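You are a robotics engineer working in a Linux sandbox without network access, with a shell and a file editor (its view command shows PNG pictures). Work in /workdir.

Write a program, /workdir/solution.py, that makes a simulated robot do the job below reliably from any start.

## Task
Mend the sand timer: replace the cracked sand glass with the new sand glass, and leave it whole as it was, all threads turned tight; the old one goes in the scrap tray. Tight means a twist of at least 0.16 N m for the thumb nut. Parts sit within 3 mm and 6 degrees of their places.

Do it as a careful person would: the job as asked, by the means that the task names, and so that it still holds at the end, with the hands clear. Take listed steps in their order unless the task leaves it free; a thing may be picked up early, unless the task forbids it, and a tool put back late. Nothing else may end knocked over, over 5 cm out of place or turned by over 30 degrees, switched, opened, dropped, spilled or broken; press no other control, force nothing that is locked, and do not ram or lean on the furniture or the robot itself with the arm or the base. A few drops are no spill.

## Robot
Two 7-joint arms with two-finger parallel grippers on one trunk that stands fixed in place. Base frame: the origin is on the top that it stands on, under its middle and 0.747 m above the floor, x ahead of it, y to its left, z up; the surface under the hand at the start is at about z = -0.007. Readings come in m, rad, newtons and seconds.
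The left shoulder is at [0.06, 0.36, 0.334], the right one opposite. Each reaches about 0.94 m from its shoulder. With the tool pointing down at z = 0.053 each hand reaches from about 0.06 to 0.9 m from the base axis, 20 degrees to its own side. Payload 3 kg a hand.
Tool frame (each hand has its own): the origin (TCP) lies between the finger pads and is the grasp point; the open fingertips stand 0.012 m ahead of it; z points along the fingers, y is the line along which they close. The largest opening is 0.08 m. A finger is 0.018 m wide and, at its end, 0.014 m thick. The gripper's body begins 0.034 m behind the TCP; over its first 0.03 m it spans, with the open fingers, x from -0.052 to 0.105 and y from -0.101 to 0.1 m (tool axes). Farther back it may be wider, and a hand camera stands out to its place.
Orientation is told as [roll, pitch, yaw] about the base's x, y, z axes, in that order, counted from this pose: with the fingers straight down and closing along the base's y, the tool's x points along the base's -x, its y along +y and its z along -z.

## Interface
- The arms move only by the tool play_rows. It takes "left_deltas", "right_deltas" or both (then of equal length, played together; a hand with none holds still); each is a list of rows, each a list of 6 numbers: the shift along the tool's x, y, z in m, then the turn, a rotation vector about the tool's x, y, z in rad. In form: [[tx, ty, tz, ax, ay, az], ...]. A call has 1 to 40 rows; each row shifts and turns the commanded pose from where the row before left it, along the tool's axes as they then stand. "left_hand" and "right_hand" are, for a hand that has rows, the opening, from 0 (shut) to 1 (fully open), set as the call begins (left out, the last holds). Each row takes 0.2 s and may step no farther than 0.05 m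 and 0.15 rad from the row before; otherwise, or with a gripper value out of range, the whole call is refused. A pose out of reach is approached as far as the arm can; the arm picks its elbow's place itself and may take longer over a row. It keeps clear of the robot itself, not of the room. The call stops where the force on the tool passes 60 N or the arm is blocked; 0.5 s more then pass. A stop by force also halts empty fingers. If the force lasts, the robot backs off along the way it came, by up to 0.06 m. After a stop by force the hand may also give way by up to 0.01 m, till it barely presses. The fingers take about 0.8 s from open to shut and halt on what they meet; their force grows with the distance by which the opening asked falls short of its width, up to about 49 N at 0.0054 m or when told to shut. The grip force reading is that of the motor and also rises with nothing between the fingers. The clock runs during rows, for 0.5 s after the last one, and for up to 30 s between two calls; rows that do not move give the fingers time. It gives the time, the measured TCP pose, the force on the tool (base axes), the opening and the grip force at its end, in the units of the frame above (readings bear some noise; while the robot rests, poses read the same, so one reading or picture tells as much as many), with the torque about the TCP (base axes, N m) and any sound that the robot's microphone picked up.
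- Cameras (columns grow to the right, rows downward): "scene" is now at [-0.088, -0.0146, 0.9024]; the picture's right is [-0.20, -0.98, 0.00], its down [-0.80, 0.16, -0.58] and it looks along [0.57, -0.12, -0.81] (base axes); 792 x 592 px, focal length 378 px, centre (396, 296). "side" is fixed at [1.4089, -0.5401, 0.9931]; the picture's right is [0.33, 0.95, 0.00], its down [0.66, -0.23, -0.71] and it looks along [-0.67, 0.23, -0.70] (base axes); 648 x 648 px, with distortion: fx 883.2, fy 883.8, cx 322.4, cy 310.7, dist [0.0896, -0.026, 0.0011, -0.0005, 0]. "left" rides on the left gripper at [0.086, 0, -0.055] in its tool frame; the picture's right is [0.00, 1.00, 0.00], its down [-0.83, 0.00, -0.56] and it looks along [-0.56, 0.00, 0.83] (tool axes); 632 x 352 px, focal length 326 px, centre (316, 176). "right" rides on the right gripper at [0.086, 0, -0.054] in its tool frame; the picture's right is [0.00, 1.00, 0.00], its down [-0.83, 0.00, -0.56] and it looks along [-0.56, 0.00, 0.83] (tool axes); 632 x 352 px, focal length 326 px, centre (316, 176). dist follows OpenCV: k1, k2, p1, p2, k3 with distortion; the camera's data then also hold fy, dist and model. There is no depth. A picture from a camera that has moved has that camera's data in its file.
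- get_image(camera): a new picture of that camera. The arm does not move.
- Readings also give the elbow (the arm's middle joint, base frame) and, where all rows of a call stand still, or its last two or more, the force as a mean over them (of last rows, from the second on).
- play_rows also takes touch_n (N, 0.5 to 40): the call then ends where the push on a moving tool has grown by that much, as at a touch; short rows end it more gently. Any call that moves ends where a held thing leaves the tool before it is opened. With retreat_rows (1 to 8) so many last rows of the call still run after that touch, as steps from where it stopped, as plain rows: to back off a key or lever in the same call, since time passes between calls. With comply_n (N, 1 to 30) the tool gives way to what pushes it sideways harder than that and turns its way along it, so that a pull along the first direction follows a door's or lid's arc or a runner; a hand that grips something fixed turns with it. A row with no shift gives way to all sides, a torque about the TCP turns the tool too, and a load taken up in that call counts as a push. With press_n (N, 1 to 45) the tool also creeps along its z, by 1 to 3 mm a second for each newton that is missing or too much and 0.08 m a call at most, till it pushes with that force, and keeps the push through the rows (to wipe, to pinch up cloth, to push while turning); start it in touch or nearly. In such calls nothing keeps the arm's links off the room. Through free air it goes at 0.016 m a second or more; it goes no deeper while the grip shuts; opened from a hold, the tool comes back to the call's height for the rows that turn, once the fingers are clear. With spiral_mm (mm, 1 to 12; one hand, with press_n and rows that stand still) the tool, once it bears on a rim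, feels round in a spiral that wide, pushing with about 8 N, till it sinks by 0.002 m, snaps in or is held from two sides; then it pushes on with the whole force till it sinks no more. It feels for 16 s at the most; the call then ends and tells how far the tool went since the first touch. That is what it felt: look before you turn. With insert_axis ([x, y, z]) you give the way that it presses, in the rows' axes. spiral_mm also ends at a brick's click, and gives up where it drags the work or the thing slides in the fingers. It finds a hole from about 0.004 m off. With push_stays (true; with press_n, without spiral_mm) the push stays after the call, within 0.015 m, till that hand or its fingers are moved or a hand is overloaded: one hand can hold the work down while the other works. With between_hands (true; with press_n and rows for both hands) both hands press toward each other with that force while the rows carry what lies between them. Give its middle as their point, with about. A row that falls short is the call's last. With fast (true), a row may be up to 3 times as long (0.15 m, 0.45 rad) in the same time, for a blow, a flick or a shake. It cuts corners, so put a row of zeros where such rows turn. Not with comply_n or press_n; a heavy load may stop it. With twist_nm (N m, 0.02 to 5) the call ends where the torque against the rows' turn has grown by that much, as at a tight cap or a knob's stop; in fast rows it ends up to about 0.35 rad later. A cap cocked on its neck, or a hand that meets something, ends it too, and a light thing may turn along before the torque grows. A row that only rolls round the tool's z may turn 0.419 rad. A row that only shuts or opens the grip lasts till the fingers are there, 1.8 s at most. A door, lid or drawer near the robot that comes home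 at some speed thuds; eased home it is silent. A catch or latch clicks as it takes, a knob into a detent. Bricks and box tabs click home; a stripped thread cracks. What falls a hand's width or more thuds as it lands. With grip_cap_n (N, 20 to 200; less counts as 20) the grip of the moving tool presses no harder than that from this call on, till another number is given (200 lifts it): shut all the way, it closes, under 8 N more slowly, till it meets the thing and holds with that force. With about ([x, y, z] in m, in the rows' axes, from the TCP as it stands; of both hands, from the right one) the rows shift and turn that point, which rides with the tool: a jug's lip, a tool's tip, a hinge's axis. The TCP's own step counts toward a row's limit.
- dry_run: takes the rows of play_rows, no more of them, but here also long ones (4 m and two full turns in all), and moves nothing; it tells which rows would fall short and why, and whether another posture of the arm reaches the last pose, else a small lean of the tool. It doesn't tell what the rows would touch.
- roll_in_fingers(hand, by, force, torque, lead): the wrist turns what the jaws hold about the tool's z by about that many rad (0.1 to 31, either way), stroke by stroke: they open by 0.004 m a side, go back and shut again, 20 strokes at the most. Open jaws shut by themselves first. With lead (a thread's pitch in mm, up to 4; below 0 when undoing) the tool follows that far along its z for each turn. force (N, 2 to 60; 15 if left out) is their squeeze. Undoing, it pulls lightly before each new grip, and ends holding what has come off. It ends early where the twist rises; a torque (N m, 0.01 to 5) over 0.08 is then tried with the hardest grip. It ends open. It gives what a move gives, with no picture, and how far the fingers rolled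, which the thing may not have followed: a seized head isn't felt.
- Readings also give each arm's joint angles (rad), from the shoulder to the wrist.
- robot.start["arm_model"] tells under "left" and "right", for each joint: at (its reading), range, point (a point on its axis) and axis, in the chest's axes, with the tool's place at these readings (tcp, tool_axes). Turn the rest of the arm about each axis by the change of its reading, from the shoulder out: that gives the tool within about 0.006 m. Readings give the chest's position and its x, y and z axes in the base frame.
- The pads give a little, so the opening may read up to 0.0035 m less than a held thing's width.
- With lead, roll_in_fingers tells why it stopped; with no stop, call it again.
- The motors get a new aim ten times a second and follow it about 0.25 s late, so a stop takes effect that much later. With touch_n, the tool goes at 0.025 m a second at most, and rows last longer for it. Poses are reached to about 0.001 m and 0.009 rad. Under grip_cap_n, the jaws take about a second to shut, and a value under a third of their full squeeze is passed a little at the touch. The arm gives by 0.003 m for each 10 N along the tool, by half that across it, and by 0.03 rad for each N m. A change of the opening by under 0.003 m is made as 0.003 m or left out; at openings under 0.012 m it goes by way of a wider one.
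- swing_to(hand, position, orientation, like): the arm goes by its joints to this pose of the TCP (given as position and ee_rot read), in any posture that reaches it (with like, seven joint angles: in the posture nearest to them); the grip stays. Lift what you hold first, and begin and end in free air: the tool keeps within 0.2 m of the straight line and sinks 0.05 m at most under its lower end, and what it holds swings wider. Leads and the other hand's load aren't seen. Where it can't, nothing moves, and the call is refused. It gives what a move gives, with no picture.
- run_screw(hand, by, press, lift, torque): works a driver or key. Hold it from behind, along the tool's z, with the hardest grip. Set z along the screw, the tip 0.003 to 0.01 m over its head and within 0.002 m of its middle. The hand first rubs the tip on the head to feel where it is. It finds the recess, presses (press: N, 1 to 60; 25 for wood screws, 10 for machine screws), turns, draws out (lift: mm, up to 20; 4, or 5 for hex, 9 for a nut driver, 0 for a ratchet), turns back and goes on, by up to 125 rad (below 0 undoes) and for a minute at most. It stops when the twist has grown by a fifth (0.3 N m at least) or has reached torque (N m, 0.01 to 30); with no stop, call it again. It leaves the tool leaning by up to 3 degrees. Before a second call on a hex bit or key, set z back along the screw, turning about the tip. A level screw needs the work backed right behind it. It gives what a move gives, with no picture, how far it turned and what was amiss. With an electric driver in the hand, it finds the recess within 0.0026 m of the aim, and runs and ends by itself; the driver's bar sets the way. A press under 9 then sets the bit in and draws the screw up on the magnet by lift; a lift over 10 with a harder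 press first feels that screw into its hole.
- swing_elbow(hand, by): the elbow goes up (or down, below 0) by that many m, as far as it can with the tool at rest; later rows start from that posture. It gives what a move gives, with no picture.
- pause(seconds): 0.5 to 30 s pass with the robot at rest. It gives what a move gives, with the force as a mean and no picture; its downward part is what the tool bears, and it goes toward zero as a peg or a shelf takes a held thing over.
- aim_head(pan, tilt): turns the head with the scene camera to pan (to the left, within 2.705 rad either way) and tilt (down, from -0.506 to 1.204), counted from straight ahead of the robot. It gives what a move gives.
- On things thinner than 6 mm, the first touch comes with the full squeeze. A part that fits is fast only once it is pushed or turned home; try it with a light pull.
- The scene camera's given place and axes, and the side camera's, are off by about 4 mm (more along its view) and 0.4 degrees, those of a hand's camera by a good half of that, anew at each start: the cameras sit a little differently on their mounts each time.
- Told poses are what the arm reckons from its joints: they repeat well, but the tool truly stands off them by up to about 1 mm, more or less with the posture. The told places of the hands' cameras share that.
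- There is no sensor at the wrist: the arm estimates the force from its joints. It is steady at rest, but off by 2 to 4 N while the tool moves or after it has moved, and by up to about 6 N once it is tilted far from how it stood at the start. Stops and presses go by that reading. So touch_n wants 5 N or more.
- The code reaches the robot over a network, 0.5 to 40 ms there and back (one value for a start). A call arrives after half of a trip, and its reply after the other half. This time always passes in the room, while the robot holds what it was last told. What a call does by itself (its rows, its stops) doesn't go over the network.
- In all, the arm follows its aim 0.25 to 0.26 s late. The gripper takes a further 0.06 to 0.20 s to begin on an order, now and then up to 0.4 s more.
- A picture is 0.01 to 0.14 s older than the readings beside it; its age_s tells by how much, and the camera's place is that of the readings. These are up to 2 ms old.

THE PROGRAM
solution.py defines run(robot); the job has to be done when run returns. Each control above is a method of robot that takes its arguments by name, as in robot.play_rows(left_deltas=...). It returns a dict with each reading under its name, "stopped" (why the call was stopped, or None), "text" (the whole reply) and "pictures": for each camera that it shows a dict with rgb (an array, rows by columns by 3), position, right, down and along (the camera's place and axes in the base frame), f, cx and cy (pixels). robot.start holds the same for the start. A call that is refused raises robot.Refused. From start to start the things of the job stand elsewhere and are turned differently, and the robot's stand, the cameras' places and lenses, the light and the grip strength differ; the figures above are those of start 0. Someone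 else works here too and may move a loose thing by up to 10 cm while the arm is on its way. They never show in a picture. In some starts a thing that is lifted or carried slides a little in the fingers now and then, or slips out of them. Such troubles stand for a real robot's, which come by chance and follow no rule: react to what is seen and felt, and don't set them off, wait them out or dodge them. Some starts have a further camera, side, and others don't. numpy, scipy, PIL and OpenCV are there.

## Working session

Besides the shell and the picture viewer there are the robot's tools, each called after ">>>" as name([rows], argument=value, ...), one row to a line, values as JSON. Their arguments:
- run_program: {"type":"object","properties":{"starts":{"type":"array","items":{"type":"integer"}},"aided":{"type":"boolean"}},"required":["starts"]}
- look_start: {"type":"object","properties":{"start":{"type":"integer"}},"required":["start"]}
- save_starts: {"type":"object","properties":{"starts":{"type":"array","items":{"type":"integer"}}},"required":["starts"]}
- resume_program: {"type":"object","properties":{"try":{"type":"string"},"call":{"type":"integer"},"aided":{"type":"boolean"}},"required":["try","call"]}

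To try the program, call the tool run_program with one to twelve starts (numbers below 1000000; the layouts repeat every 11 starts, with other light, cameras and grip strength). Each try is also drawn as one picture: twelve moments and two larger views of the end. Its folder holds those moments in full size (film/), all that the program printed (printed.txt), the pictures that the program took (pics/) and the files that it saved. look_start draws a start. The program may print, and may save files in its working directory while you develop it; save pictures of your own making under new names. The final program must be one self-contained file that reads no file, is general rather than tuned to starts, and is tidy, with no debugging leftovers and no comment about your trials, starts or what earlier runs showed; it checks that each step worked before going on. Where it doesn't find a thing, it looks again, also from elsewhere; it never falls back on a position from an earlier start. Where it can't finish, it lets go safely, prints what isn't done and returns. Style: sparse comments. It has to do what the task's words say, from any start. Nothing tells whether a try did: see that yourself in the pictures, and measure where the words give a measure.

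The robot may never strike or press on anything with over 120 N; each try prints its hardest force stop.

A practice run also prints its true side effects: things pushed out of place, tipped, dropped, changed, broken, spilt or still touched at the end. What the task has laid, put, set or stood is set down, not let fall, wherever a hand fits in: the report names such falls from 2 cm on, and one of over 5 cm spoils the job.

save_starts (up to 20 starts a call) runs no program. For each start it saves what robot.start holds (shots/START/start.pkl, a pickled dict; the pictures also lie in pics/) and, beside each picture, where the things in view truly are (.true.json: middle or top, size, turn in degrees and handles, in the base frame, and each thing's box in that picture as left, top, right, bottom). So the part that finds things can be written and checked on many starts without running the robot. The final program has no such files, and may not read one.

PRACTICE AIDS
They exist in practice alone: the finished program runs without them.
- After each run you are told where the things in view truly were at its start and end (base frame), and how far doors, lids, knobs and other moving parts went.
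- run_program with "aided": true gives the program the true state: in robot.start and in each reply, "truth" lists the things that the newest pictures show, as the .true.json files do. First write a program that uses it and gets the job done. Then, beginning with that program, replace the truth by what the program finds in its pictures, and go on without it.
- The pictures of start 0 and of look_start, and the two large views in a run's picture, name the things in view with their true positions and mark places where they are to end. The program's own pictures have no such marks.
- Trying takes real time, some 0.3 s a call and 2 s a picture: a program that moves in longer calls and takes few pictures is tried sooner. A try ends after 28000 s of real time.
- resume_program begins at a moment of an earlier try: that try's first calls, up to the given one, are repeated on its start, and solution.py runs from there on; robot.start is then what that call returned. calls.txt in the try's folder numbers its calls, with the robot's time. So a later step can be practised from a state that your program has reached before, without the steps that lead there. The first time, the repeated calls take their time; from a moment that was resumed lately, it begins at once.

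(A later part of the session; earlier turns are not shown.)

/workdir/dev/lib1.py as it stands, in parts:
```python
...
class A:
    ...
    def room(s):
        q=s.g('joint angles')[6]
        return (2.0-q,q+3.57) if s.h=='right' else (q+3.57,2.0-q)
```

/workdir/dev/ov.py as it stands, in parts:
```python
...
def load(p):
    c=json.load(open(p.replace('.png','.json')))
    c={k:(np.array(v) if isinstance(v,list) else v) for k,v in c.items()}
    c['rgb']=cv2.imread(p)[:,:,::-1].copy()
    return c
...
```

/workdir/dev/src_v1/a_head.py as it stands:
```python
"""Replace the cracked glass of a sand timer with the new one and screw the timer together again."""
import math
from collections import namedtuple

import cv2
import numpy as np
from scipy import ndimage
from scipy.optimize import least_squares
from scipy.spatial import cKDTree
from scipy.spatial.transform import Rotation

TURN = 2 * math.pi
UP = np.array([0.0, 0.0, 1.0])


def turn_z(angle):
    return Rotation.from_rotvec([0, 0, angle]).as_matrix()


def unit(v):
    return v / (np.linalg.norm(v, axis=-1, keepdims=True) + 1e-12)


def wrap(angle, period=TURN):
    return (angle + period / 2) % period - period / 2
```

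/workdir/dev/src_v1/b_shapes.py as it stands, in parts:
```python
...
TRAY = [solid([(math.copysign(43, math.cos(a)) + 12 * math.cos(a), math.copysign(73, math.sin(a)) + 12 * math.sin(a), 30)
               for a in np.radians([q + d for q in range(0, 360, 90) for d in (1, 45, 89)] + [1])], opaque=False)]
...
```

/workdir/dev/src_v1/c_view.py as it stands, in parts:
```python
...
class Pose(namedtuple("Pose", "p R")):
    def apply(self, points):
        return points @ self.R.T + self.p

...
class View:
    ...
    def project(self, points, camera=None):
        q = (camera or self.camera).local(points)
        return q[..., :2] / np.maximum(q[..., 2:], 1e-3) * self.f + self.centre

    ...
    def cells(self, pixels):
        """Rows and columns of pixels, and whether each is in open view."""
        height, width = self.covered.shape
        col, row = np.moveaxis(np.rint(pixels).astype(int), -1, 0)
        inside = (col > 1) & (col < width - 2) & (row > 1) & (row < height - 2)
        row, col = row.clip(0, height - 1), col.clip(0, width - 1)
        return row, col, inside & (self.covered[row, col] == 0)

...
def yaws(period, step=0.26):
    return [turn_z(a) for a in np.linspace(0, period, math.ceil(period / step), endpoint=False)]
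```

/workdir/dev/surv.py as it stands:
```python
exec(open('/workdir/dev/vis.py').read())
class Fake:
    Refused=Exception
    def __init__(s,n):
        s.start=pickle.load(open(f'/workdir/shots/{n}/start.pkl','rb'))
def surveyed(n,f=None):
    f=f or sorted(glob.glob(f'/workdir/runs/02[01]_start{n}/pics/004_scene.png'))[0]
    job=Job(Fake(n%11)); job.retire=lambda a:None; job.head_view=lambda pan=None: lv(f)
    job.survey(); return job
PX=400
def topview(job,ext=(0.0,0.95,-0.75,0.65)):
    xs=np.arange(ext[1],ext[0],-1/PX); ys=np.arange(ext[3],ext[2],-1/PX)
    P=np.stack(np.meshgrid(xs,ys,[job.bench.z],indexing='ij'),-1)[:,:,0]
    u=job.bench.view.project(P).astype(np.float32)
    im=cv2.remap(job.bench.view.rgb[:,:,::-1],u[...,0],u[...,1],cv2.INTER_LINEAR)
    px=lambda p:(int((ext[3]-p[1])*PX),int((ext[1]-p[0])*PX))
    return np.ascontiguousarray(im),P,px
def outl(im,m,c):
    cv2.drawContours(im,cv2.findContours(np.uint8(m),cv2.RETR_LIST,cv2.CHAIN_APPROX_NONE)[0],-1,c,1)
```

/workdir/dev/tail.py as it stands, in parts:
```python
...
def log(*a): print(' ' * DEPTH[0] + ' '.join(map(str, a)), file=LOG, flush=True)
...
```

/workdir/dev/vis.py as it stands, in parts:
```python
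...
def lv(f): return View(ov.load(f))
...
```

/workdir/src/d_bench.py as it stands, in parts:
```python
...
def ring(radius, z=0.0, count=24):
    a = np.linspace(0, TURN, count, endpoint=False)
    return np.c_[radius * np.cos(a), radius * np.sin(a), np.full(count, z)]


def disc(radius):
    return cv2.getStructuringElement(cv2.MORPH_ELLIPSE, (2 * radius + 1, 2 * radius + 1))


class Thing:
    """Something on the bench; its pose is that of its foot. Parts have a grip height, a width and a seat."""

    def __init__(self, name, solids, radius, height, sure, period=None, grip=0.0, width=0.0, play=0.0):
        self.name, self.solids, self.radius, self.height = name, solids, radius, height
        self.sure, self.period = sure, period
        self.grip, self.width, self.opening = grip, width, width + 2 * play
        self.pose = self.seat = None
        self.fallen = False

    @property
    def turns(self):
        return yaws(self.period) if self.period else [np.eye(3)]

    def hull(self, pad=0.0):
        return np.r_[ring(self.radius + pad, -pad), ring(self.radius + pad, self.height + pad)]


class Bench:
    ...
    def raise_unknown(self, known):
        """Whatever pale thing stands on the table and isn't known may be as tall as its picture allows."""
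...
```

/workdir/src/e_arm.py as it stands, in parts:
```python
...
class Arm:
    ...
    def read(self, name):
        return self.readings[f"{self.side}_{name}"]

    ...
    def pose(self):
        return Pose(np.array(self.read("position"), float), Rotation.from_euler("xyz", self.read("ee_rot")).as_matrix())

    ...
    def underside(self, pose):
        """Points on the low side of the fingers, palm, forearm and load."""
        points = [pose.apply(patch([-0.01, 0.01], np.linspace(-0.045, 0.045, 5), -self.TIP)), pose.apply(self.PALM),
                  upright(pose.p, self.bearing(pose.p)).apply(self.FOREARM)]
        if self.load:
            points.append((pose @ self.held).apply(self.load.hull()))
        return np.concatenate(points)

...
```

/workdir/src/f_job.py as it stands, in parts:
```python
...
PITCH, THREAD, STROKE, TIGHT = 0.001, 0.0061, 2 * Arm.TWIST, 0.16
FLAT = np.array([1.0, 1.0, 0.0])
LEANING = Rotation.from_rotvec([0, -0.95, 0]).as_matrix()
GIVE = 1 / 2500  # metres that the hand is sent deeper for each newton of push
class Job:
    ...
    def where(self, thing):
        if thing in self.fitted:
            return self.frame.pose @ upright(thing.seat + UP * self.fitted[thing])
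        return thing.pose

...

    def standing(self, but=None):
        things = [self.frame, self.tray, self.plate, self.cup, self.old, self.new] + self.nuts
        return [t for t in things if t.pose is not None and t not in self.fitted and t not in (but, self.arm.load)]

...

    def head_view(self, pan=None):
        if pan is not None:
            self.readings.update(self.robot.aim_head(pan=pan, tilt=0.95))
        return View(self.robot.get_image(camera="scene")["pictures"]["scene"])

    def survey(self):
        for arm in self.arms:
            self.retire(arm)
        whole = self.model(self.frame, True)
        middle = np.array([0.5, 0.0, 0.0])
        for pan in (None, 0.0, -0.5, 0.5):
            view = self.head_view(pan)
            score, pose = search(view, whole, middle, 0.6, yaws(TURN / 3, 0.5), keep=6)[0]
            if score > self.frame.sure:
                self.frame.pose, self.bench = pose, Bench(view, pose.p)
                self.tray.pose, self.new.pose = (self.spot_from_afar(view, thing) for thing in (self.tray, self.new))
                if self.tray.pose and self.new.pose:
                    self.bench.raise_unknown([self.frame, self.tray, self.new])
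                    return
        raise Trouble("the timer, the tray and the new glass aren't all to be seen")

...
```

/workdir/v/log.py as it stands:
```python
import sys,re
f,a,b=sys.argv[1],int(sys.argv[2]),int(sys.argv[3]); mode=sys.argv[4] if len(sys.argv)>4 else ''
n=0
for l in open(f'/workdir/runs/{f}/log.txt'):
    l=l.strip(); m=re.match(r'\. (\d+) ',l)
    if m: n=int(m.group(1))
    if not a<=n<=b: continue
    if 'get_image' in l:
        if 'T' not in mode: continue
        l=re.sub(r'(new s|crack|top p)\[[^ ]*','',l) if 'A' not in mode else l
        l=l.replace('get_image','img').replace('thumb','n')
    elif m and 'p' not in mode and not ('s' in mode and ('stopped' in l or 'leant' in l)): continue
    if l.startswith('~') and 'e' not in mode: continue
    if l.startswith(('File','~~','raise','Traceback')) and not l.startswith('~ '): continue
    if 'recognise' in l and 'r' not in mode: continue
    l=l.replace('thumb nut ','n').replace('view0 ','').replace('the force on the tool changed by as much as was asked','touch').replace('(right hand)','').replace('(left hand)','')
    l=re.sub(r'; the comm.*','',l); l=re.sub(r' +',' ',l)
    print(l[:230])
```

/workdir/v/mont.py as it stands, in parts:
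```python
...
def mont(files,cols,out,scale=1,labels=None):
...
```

```bash
cd /workdir && for s in 0 1 2 3 7; do echo start $s $(grep "= follow" runs/020_start$s/log.txt | head -27 | sed -e 's/.*-> \([-0-9.e]*\) .*/\1/' | awk '{printf "%.0f ", $1*57.3}'); done; python v/log.py 020_start3 126 146 pT | sed -e 's/ q \[[^]]*\]//; s/ t[0-9]* r//' | cut -c1-150; ls runs/014_start3 runs/005_start3 runs/006_start3 runs/007_start3; head -20 runs/005_start*/printed.txt | cut -c1-160
```

```text
start 0 -0 -0 -0 -0 -0 -0 -0 -0 -1 -0 -1 0 -0 -0 -0 -1 0 -0 1 0 0 0 0 0 1 -0 0
start 1 0 0 0 0 0 0 0 0 -0 0 0 -0 0 -0 0 -0 -0 0 0 0 -0 -0 -0 0 -1 0 -0
start 2 -1 -0 -0 -1 -1 -1 1 -0 -0 -0 -1 -0 -0 0 -0 -0 -0 -0 -0 -1 -0 -0 -1 -1 -1 -1 -1
start 3 2 0 0 0 0 0 1 -0 -0 91 0 -0 0 1 1 0 -0 -0 -0 124 0 0 -0 0 -0 -0 -0
start 7 1 0 -0 1 0 0 0 -0 0 11 2 1 1 0 1 -0 1 -0 24 1 0 0 0 1 -1 0 0
. 126 img right timer[541,53,81]y65 n[500,72,167]y65 n[544,8,167]y65 n[531,-379,6]y-59 
= pinpoint timer <lambda> -> (view0) [540.9,53.0,-4.0]y34.4 ERR[-0.1,0.0,0.3]y-0.6 t0
= nut_rise n2 (view0) -> -0.0002874
. 127 3 [-0.2,0.3,25.0] 0.00 > p [500.4,72.6,193.9] [0.1,0.1,-45.3] F [-2.5,-1.0,-0.2] o28.8 g0
. 128 12 [0.0,0.0,20.4] 0.00 uch_n=5 > p [500.8,72.6,172.9] [0.1,0.1,-45.3] F [-1.8,-1.7,0.4] o28.8 g0
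= lower [500.3,72.4,173.5]y-45.5 -> -0.0006
. 129 2 [0.0,0.0,-0.4] -0.00 > p [500.8,72.6,173.1] [0.1,0.1,-45.3] F [-1.9,-1.7,0.4] o28.8 g0
. 130 1 [0.0,0.0,0.0] 0.00 _hand=0 > p [500.7,72.8,173.0] [0.1,0.1,-45.3] F [-2.0,-1.2,0.4] o22.3 g63
. 131 2 [-0.8,0.3,1.6] 0.00 > p [500.6,72.6,173.0] [0.1,0.1,-45.2] F [-2.6,0.7,2.2] o22.3 g63
. 132 13 [0.0,0.0,-0.8] -4.71 > p [500.9,72.0,173.2] [0.1,0.1,-135.1] F [0.3,-1.4,1.7] o22.3 g63
. 133 1 [-0.1,-0.0,-0.6] 0.00 _hand=0.3625 > p [500.9,72.0,173.2] [0.1,0.1,-135.6] F [0.1,-0.7,-1.2] o29.2 g0
. 134 img right timer[521,113,81]y155 n[502,72,167]y-26 n[565,117,167]y155 n[531,-379,6]y-59 
. 135 13 [0.0,0.0,0.0] 4.71 > p [501.4,72.0,173.2] [-0.1,0.1,-45.8] F [-1.4,-1.6,-0.8] o29.2 g0
. 136 img right timer[521,113,81]y155 n[502,72,167]y-26 n[565,117,167]y155 n[531,-379,6]y-59 
= follow n2 (view0) -> 1.58 s0.66 rise 0.75 nut [501.3,72.2,157.7]y125.0 ERR[-0.6,0.0,0.3]y-0.0 t0
= nut_rise n2 (view0) -> 0.0002432
. 137 2 [-0.1,0.5,-1.0] 0.00 > p [501.3,72.0,174.1] [0.0,0.1,-45.6] F [-1.0,-1.5,-1.0] o29.2 g0
. 138 1 [0.0,0.0,0.0] 0.00 _hand=0 > p [501.6,72.8,174.1] [-0.1,0.1,-45.6] F [-1.8,-0.8,-0.9] o23.0 g63
. 139 2 [0.3,0.7,1.6] 0.00 > p [501.6,72.9,174.1] [0.0,0.1,-45.6] F [-2.1,-1.9,1.7] o23.0 g63
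. 140 13 [0.0,0.0,-0.8] -4.71 > p [502.4,73.0,174.8] [0.0,0.1,-135.5] F [-2.0,-3.9,1.0] o23.0 g63
. 141 1 [0.6,0.5,-1.4] 0.00 _hand=0.3625 > p [503.0,73.2,174.9] [0.0,0.1,-135.5] F [-1.2,-2.6,-1.8] o29.0 g0
. 142 img right timer[521,114,81]y155 n[502,73,168]y-116 n[566,118,167]y155 n[531,-379,6]y-59 
. 143 13 [0.0,0.0,0.0] 4.71 > p [503.1,72.8,174.8] [0.1,0.0,-45.7] F [-0.7,-0.5,-0.5] o29.0 g0
. 144 img right timer[521,114,81]y155 n[502,73,168]y-116 n[566,118,167]y155 n[531,-379,6]y-59 
= follow n2 (view0) -> 0.004692 s0.65 rise 1.50 nut [501.9,73.0,158.5]y125.2 ERR[-0.3,-0.1,0.3]y0.2 t0
= nut_rise n2 (view0) -> 0.001163
. 145 2 [0.4,-0.4,-0.2] -0.00 > p [502.4,73.5,174.8] [0.1,0.0,-45.5] F [-0.9,-0.6,-0.8] o29.0 g0
. 146 1 [0.0,0.0,0.0] 0.00 _hand=0 > p [502.6,73.5,174.9] [0.1,0.0,-45.5] F [-0.3,-0.5,-0.8] o22.3 g64
runs/005_start3:
calls.txt
film.png
printed.txt
solution.py

runs/006_start3:
calls.txt
film.png
log.txt
printed.txt
solution.py

runs/007_start3:
calls.txt
film.png
log.txt
printed.txt
solution.py

runs/014_start3:
calls.txt
film.png
log.txt
mounts.json
pics.json
printed.txt
solution.py
==> runs/005_start0/printed.txt <==
1 move [0.4  0.45 0.42] t 3.9 left [0.4011, 0.4497, 0.4196] [0.0, 0.0, -0.002] F [-0.4, 0.6, -0.7] T [-0.02, 0.01, -0.03] op 0.08 0.0 stop None
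2 move [ 0.458 -0.288  0.234] t 5.8 right [0.4575, -0.2872, 0.2344] [0.0, 0.003, 0.002] F [0.2, -0.3, 0.2] T [0.07, -0.05, -0.18] op 0.0303 0.2 stop None
3 rewind t 7.3 right [0.4576, -0.2881, 0.2346] [0.0, 0.0, -1.789] F [-0.9, 0.7, -0.7] T [-0.05, -0.01, -0.12] op 0.0303 0.0 stop None
4 move [ 0.458 -0.288  0.184] t 8.2 right [0.4581, -0.2876, 0.1831] [-0.002, 0.0, -1.78] F [-0.4, 0.4, -0.2] T [0.01, -0.01, 0.13] op 0.0303 0.0 stop None
5 move [ 0.458 -0.288  0.17 ] t 9.1 right [0.4587, -0.2875, 0.1703] [0.0, 0.0, -1.789] F [0.1, 0.5, -0.1] T [-0.04, 0.04, -0.14] op 0.0303 0.1 stop None
6 grip t 10.1 right [0.4586, -0.2876, 0.1703] [0.0, 0.0, -1.789] F [-0.8, -0.4, -0.2] T [-0.23, 0.0, -0.22] op 0.0225 49.4 stop None
       [('timer', [0.501, -0.276, 0.078], 107.0, 0), ('thumb', [0.458, -0.289, 0.164], 107.0, 0)]
7 press t 11.6 right [0.4601, -0.2875, 0.1703] [0.0, 0.0, -1.789] F [-4.0, -0.1, 16.6] T [-0.12, -0.12, -0.14] op 0.0225 49.2 stop None
       [('timer', [0.503, -0.275, 0.078], 107.0, 0), ('thumb', [0.46, -0.288, 0.164], 107.0, 0)]
8 t t 12.3 right [0.4601, -0.2875, 0.1703] [0.002, 0.0, -1.784] F [-4.5, -1.1, 17.8] T [-0.23, 0.08, -0.18] op 0.0225 49.1 stop None
       [('timer', [0.503, -0.275, 0.078], 107.0, 0), ('thumb', [0.46, -0.288, 0.164], 107.0, 0)]
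9 t t 13.0 right [0.4601, -0.2875, 0.1703] [0.002, 0.0, -1.777] F [-3.5, -0.7, 17.9] T [-0.17, 0.19, -0.15] op 0.0225 49.3 stop None
       [('timer', [0.503, -0.275, 0.078], 107.0, 0), ('thumb', [0.46, -0.288, 0.164], 108.0, 0)]
10 t t 13.7 right [0.4601, -0.2875, 0.1703] [0.002, 0.0, -1.768] F [-4.6, -0.8, 17.8] T [-0.34, -0.09, -0.17] op 0.0225 48.9 stop None
       [('timer', [0.503, -0.275, 0.078], 107.0, 0), ('thumb', [0.46, -0.288, 0.164], 108.0, 0)]
11 t t 14.4 right [0.4601, -0.2875, 0.1703] [0.002, 0.0, -1.758] F [-4.9, -0.6, 18.0] T [-0.27, -0.04, -0.15] op 0.0225 49.1 stop None
       [('timer', [0.503, -0.275, 0.078], 107.0, 0), ('thumb', [0.46, -0.288, 0.164], 109.0, 0)]
12 t t 15.1 right [0.4601, -0.2875, 0.1703] [0.002, 0.0, -1.747] F [-4.3, -0.8, 18.7] T [-0.27, 0.24, -0.19] op 0.0225 49.0 stop None
       [('timer', [0.503, -0.275, 0.078], 107.0, 0), ('thumb', [0.46, -0.288, 0.164], 109.0, 0)]
13 t t 16.0 right [0.4601, -0.2875, 0.1703] [0.002, -0.001, -1.646] F [-4.3, -1.1, 19.1] T [-0.2, 0.29, -0.22] op 0.0225 48.9 stop None

==> runs/005_start3/printed.txt <==
1 move [ 0.4  -0.45  0.42] t 3.0 right [0.3997, -0.4501, 0.4193] [0.0, 0.0, 0.0] F [-0.4, -1.0, -1.5] T [-0.03, 0.03, -0.03] op 0.08 0.0 stop None
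2 move [0.504 0.079 0.237] t 4.7 left [0.5034, 0.0796, 0.2364] [0.001, 0.002, 0.002] F [0.2, -1.0, 0.6] T [-0.09, -0.06, 0.08] op 0.0299 0.1 stop None
3 rewind t 7.5 left [0.5039, 0.0795, 0.2368] [0.002, 0.0, 2.246] F [-1.1, 0.1, -0.1] T [-0.14, -0.26, 0.06] op 0.0299 0.1 stop None
4 move [0.504 0.079 0.187] t 8.4 left [0.5039, 0.079, 0.1863] [0.0, -0.002, 2.251] F [-1.0, -1.7, 0.7] T [-0.11, -0.03, 0.17] op 0.0299 0.1 stop None
5 move [0.504 0.079 0.173] t 9.4 left [0.5039, 0.0788, 0.1738] [0.0, 0.0, 2.244] F [-0.3, 0.3, 1.1] T [-0.32, -0.1, 0.07] op 0.0299 0.1 stop None
6 grip t 10.3 left [0.5041, 0.079, 0.1739] [0.002, 0.0, 2.244] F [0.3, 0.8, 1.0] T [-0.3, -0.1, 0.07] op 0.0225 62.5 stop None
       [('timer', [0.544, 0.058, 0.081], 61.0, 0), ('thumb', [0.504, 0.079, 0.167], 61.0, 0)]
7 press t 11.9 left [0.5051, 0.0786, 0.174] [0.002, 0.0, 2.244] F [-5.2, 4.7, 17.6] T [-0.35, 0.08, 0.04] op 0.0225 62.8 stop None
       [('timer', [0.544, 0.057, 0.081], 61.0, 0), ('thumb', [0.505, 0.079, 0.167], 61.0, 0)]
8 t t 12.6 left [0.5052, 0.0782, 0.174] [0.002, 0.002, 2.25] F [-4.8, 4.9, 17.9] T [-0.38, 0.04, 0.04] op 0.0225 63.2 stop None
       [('timer', [0.545, 0.057, 0.081], 62.0, 0), ('thumb', [0.505, 0.078, 0.167], 62.0, 0)]
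9 t t 13.4 left [0.5052, 0.0782, 0.174] [0.002, 0.001, 2.26] F [-4.2, 1.5, 17.0] T [-0.17, 0.15, -0.15] op 0.0225 63.2 stop None
       [('timer', [0.545, 0.057, 0.081], 62.0, 0), ('thumb', [0.505, 0.078, 0.167], 62.0, 0)]
10 t t 14.1 left [0.5052, 0.0782, 0.174] [0.002, 0.002, 2.267] F [-4.1, 1.7, 17.1] T [-0.25, 0.18, -0.16] op 0.0225 63.2 stop None
       [('timer', [0.545, 0.057, 0.081], 62.0, 0), ('thumb', [0.505, 0.078, 0.167], 62.0, 0)]
11 t t 14.9 left [0.5052, 0.0782, 0.174] [0.002, 0.002, 2.279] F [-3.7, 1.1, 16.6] T [-0.21, 0.26, -0.14] op 0.0225 62.4 stop None
       [('timer', [0.545, 0.057, 0.081], 62.0, 0), ('thumb', [0.505, 0.078, 0.167], 63.0, 0)]
12 t t 15.6 left [0.5052, 0.0782, 0.174] [0.002, 0.002, 2.293] F [-2.6, 1.6, 15.3] T [-0.03, 0.1, 0.03] op 0.0223 62.8 stop None
       [('timer', [0.545, 0.057, 0.081], 62.0, 0), ('thumb', [0.505, 0.078, 0.167], 64.0, 0)]
13 t t 16.6 left [0.5055, 0.0783, 0.1739] [0.002, 0.004, 2.395] F [-6.1, 1.1, 16.1] T [-0.3, -0.05, 0.08] op 0.0228 62.4 stop None

==> runs/005_start6/printed.txt <==
1 move [0.4  0.45 0.42] t 3.3 left [0.4004, 0.4494, 0.4195] [0.0, 0.0, 0.0] F [-0.2, 0.8, 1.4] T [0.05, -0.04, -0.14] op 0.08 0.0 stop None
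2 move [ 0.383 -0.079  0.232] t 5.4 right [0.3815, -0.0788, 0.2316] [0.0, 0.0, 0.0] F [-0.3, -0.9, -1.0] T [0.18, -0.02, -0.05] op 0.0298 0.1 stop None
3 rewind t 6.8 right [0.3826, -0.0791, 0.2321] [0.0, -0.002, -1.299] F [-1.9, -0.8, -2.8] T [0.14, -0.07, -0.09] op 0.0298 0.0 stop None
4 move [ 0.383 -0.079  0.182] t 7.7 right [0.383, -0.0793, 0.1817] [0.0, -0.002, -1.292] F [-3.7, 0.1, -0.6] T [0.09, -0.13, 0.09] op 0.0298 0.0 stop None
5 move [ 0.383 -0.079  0.168] t 8.7 right [0.3821, -0.0788, 0.1684] [0.0, -0.002, -1.301] F [-0.3, -0.9, -0.7] T [0.17, 0.07, 0.07] op 0.0298 0.0 stop None
6 grip t 9.6 right [0.3823, -0.0788, 0.1686] [0.0, -0.002, -1.301] F [0.9, -0.1, -0.7] T [0.14, 0.05, 0.01] op 0.0224 58.1 stop None
       [('timer', [0.424, -0.062, 0.077], 112.0, 0), ('thumb', [0.382, -0.079, 0.162], 112.0, 0)]
7 press t 11.1 right [0.3837, -0.0785, 0.1686] [-0.002, 0.0, -1.301] F [-5.2, -5.2, 19.6] T [0.08, 0.38, -0.06] op 0.0224 57.7 stop None
       [('timer', [0.425, -0.061, 0.077], 112.0, 0), ('thumb', [0.383, -0.078, 0.162], 112.0, 0)]
8 t t 11.9 right [0.3841, -0.0782, 0.1686] [-0.002, 0.0, -1.293] F [-4.9, -4.5, 20.3] T [-0.03, 0.11, -0.1] op 0.0224 57.9 stop None
       [('timer', [0.425, -0.061, 0.077], 112.0, 0), ('thumb', [0.383, -0.078, 0.162], 112.0, 0)]
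9 t t 12.6 right [0.3841, -0.0781, 0.1687] [0.0, 0.0, -1.285] F [-1.8, -2.2, 19.3] T [0.04, 0.26, -0.11] op 0.0224 57.8 stop None
       [('timer', [0.425, -0.061, 0.077], 112.0, 0), ('thumb', [0.384, -0.078, 0.162], 113.0, 0)]
10 t t 13.4 right [0.3841, -0.0781, 0.1687] [0.0, 0.002, -1.272] F [-1.6, -2.7, 18.0] T [0.08, 0.21, -0.06] op 0.0224 57.7 stop None
       [('timer', [0.425, -0.061, 0.077], 112.0, 0), ('thumb', [0.384, -0.078, 0.162], 113.0, 0)]
11 t t 14.1 right [0.3842, -0.0781, 0.1687] [0.0, 0.002, -1.264] F [-2.0, -3.0, 18.2] T [0.01, 0.12, -0.1] op 0.0224 57.6 stop None
       [('timer', [0.425, -0.061, 0.077], 112.0, 0), ('thumb', [0.384, -0.078, 0.162], 114.0, 0)]
12 t t 14.8 right [0.3842, -0.0781, 0.1687] [0.0, 0.002, -1.25] F [-1.3, -2.4, 18.5] T [0.05, 0.27, 0.02] op 0.0224 58.0 stop None
       [('timer', [0.425, -0.061, 0.077], 112.0, 0), ('thumb', [0.384, -0.078, 0.162], 115.0, 0)]
13 t t 15.8 right [0.3842, -0.0781, 0.1687] [0.0, 0.002, -1.152] F [-5.7, -4.1, 17.1] T [0.27, -0.22, 0.01] op 0.0224 58.0 stop None
```

```bash
cd /workdir && cp -r src dev/src_v2 && python - <<'E'
s=open('src/d_bench.py').read()
s=s[:s.index('class Thing:')]+'''def apart(points, hull):
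    """How far points lie outside a convex hull, seen from above."""
    sides = ring(1.0, count=32).T
    return (points @ sides - (hull @ sides).max(0)).max(-1)


class Thing:
    """Something on the bench; its pose is that of its foot. Parts have a grip height, a width and a seat."""

    def __init__(self, name, solids, radius, height, sure, period=None, grip=0.0, width=0.0, play=0.0):
        self.name, self.solids, self.radius, self.height = name, solids, radius, height
        self.sure, self.period = sure, period
        self.grip, self.width, self.opening = grip, width, width + 2 * play
        rim = TRAY[0].profile * FLAT if solids is TRAY else ring(radius)
        self.hull = np.r_[rim, rim + UP * height]
        self.pose = self.seat = None
        self.fallen = False

    @property
    def turns(self):
        return yaws(self.period) if self.period else [np.eye(3)]


class Bench:
    """Bare places and tall things on the table, from one picture of the head camera."""
    CELL, CORNER, SIZE, TALLEST = 0.01, np.array([-0.2, -1.0]), (130, 200), 0.28

    def __init__(self, view, near):
        self.view, self.z = view, near[2]
        tone = np.log(cv2.GaussianBlur(view.rgb.astype(np.float32), (0, 0), 1.0) + 15)
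        row, col, _ = view.cells(view.project(near + np.concatenate([ring(r, count=60) for r in (0.09, 0.13, 0.17)])))
        unlike = np.linalg.norm(tone[row, col][:, None] - tone[row, col], axis=2)
        usual = unlike[(unlike < 0.2).sum(1).argmax()] < 0.3
        row, col = row[usual], col[usual]
        tone -= np.median(tone[row, col], axis=0)
        light = tone.mean(2)
        even = np.linalg.norm(cv2.morphologyEx(tone, cv2.MORPH_GRADIENT, disc(1)), axis=2) < 0.16
        like = even & (np.linalg.norm(tone - light[..., None], axis=2) < 0.11) & (np.abs(light) < 0.7)
        labels = ndimage.label(cv2.morphologyEx(np.uint8(like), cv2.MORPH_OPEN, disc(2)))[0]
        votes = np.bincount(labels[row, col], minlength=2)[1:]
        top = np.isin(labels, 1 + np.flatnonzero(votes >= min(5, votes.max())))
        self.top = cv2.morphologyEx(np.uint8(top), cv2.MORPH_CLOSE, disc(2))
        self.pale = np.uint8((light > 0.45) & ~like)
        self.cells = np.stack(np.meshgrid(*map(np.arange, self.SIZE), [0], indexing="ij"), -1)[:, :, 0] * self.CELL
        self.cells += np.r_[self.CORNER, self.z]
        self.room = self.heights = None

    def shows(self, mask, points):
        row, col, seen = self.view.cells(self.view.project(points))
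        return (mask[row, col] > 0) & seen

    def map_out(self, known):
        """The table goes on behind the known hulls; any other pale thing on it may be as tall as its picture allows."""
        table, behind = np.zeros((2,) + self.top.shape, np.uint8)
        cv2.fillConvexPoly(table, cv2.convexHull(cv2.findNonZero(self.top)), 1)
        for hull in known:
            cv2.fillConvexPoly(behind, cv2.convexHull(np.int32(self.view.project(hull))), 1)
        behind = cv2.dilate(behind, disc(4))
        self.room = ndimage.distance_transform_edt(self.shows(self.top | behind & table, self.cells)) * self.CELL
        labels = ndimage.label(cv2.morphologyEx(self.pale & ~behind, cv2.MORPH_OPEN, disc(3)))[0]
        inside = np.bincount(labels[table > 0], minlength=2)[1:]
        tall = np.isin(labels, 1 + np.flatnonzero(inside > 200)) & (cv2.dilate(table, disc(30)) > 0)
        tall = cv2.morphologyEx(np.uint8(tall), cv2.MORPH_CLOSE, disc(7))
        footing = ndimage.binary_dilation(self.shows(tall, self.cells), disc(9))
        heights = np.zeros(self.SIZE)
        for height in np.arange(0.01, self.TALLEST + 0.001, 0.01):
            heights[footing & self.shows(tall, self.cells + UP * height)] = height
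        self.heights = ndimage.maximum_filter(heights, footprint=disc(2))

    def index(self, points):
        return tuple(np.rint((points[..., :2] - self.CORNER) / self.CELL).astype(int).clip(0, np.array(self.SIZE) - 1).T)

    def clearance(self, points, hulls, pad=0.015):
        """How far the lowest of the points passes over whatever stands on the table."""
        heights = self.heights[self.index(points)]
        tops = np.where(heights > 0, heights + self.z, -1.0)
        for hull in hulls:
            near = apart(points, hull) < pad
            tops[near] = np.maximum(tops[near], hull[:, 2].max())
        return float((points[:, 2] - tops).min())
'''
open('src/d_bench.py','w').write(s)
s=open('src/a_head.py').read()
s=s.replace("UP = np.array([0.0, 0.0, 1.0])\n","UP = np.array([0.0, 0.0, 1.0])\nFLAT = np.array([1.0, 1.0, 0.0])\n")
open('src/a_head.py','w').write(s)
s=open('src/f_job.py').read()
s=s.replace("FLAT = np.array([1.0, 1.0, 0.0])\n","")
s=s.replace("self.bench.raise_unknown([self.frame, self.tray, self.new])","self.bench.map_out(self.obstacles())")
a=s.index("    def standing("); b=s.index("    def head_view(")
s=s[:a]+'''    def obstacles(self, but=None):
        things = [self.frame, self.tray, self.plate, self.cup, self.old, self.new] + self.nuts
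        left_out = [but, *self.fitted] + [arm.load for arm in self.arms]
        return [t.pose.apply(t.hull) for t in things if t.pose is not None and t not in left_out]

    def clearance(self, pose, but=None, arm=None):
        return self.bench.clearance((arm or self.arm).underside(pose), self.obstacles(but))

'''+s[b:]
open('src/f_job.py','w').write(s)
s=open('src/e_arm.py').read()
s=s.replace("self.load.hull()","self.load.hull")
open('src/e_arm.py','w').write(s)
E
cat > /tmp/a.py <<'E'
exec(open('/workdir/dev/surv.py').read())
PX=300
ims=[];S=range(11)
for n in S:
    job=surveyed(n); im,P,px=topview(job); b=job.bench
    i,j=np.moveaxis(np.rint((P[...,:2]-b.CORNER)/b.CELL).astype(int),-1,0)
    outl(im,b.room[i,j]>0.015,(0,255,255))
    outl(im,b.heights[i,j]>0.04,(255,0,255))
    ims.append(im)
mont(ims,4,'/tmp/m.png',1,list(map(str,S)))
E
time python /tmp/a.py
```

```text
real	1m5.065s
user	1m4.791s
sys	0m0.165s
```

View /tmp/m.png

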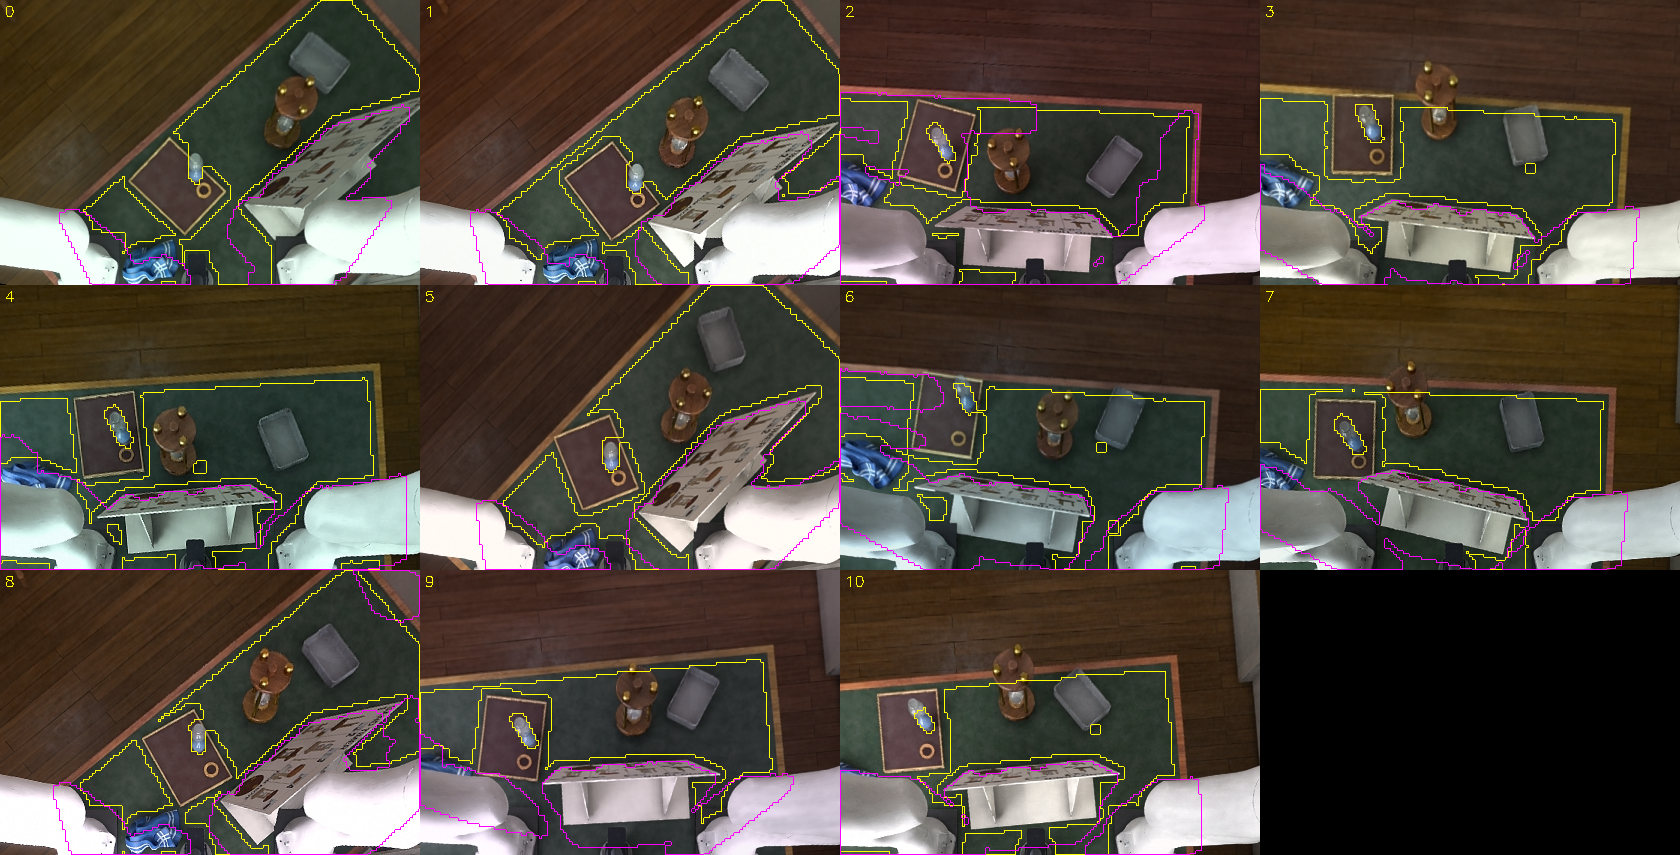

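```bash
cd /workdir && cat > /tmp/a.py <<'E'
exec(open('/workdir/dev/surv.py').read())
out={}
for n in range(11):
    job=surveyed(n); out[n]=(sorted(glob.glob(f'/workdir/runs/02[01]_start{n}/pics/004_scene.png'))[0],[tuple(t.pose) for t in (job.frame,job.tray,job.new)])
pickle.dump(out,open('/workdir/dev/surv.pkl','wb'))
E
python /tmp/a.py; cat >> dev/surv.py <<'E'
def quick(n):
    f,P=pickle.load(open('/workdir/dev/surv.pkl','rb'))[n]
    job=Job(Fake(n%11))
    for t,p in zip((job.frame,job.tray,job.new),P): t.pose=Pose(*p)
    job.bench=Bench(lv(f),job.frame.pose.p); job.bench.map_out(job.obstacles()); return job
E
cat > /tmp/a.py <<'E'
exec(open('/workdir/dev/surv.py').read())
ims=[]
for n in (2,6,8,9,4,5):
    job=quick(n); b=job.bench; v=b.view
    tone=np.log(cv2.GaussianBlur(v.rgb.astype(np.float32),(0,0),1.0)+15); tone-=np.median(tone[b.top>0],0)*0+np.median(tone[v.cells(v.project(job.frame.pose.p+ring(0.11,count=60)))[:2]],0)
    m=tone.min(2); im=cv2.applyColorMap(np.uint8(np.clip(m//0.15,0,7)*36),cv2.COLORMAP_JET); ims.append(im[150:560])
mont(ims,2,'/tmp/m.png',0.75)
E
python /tmp/a.py
```

```text
(no output)
```

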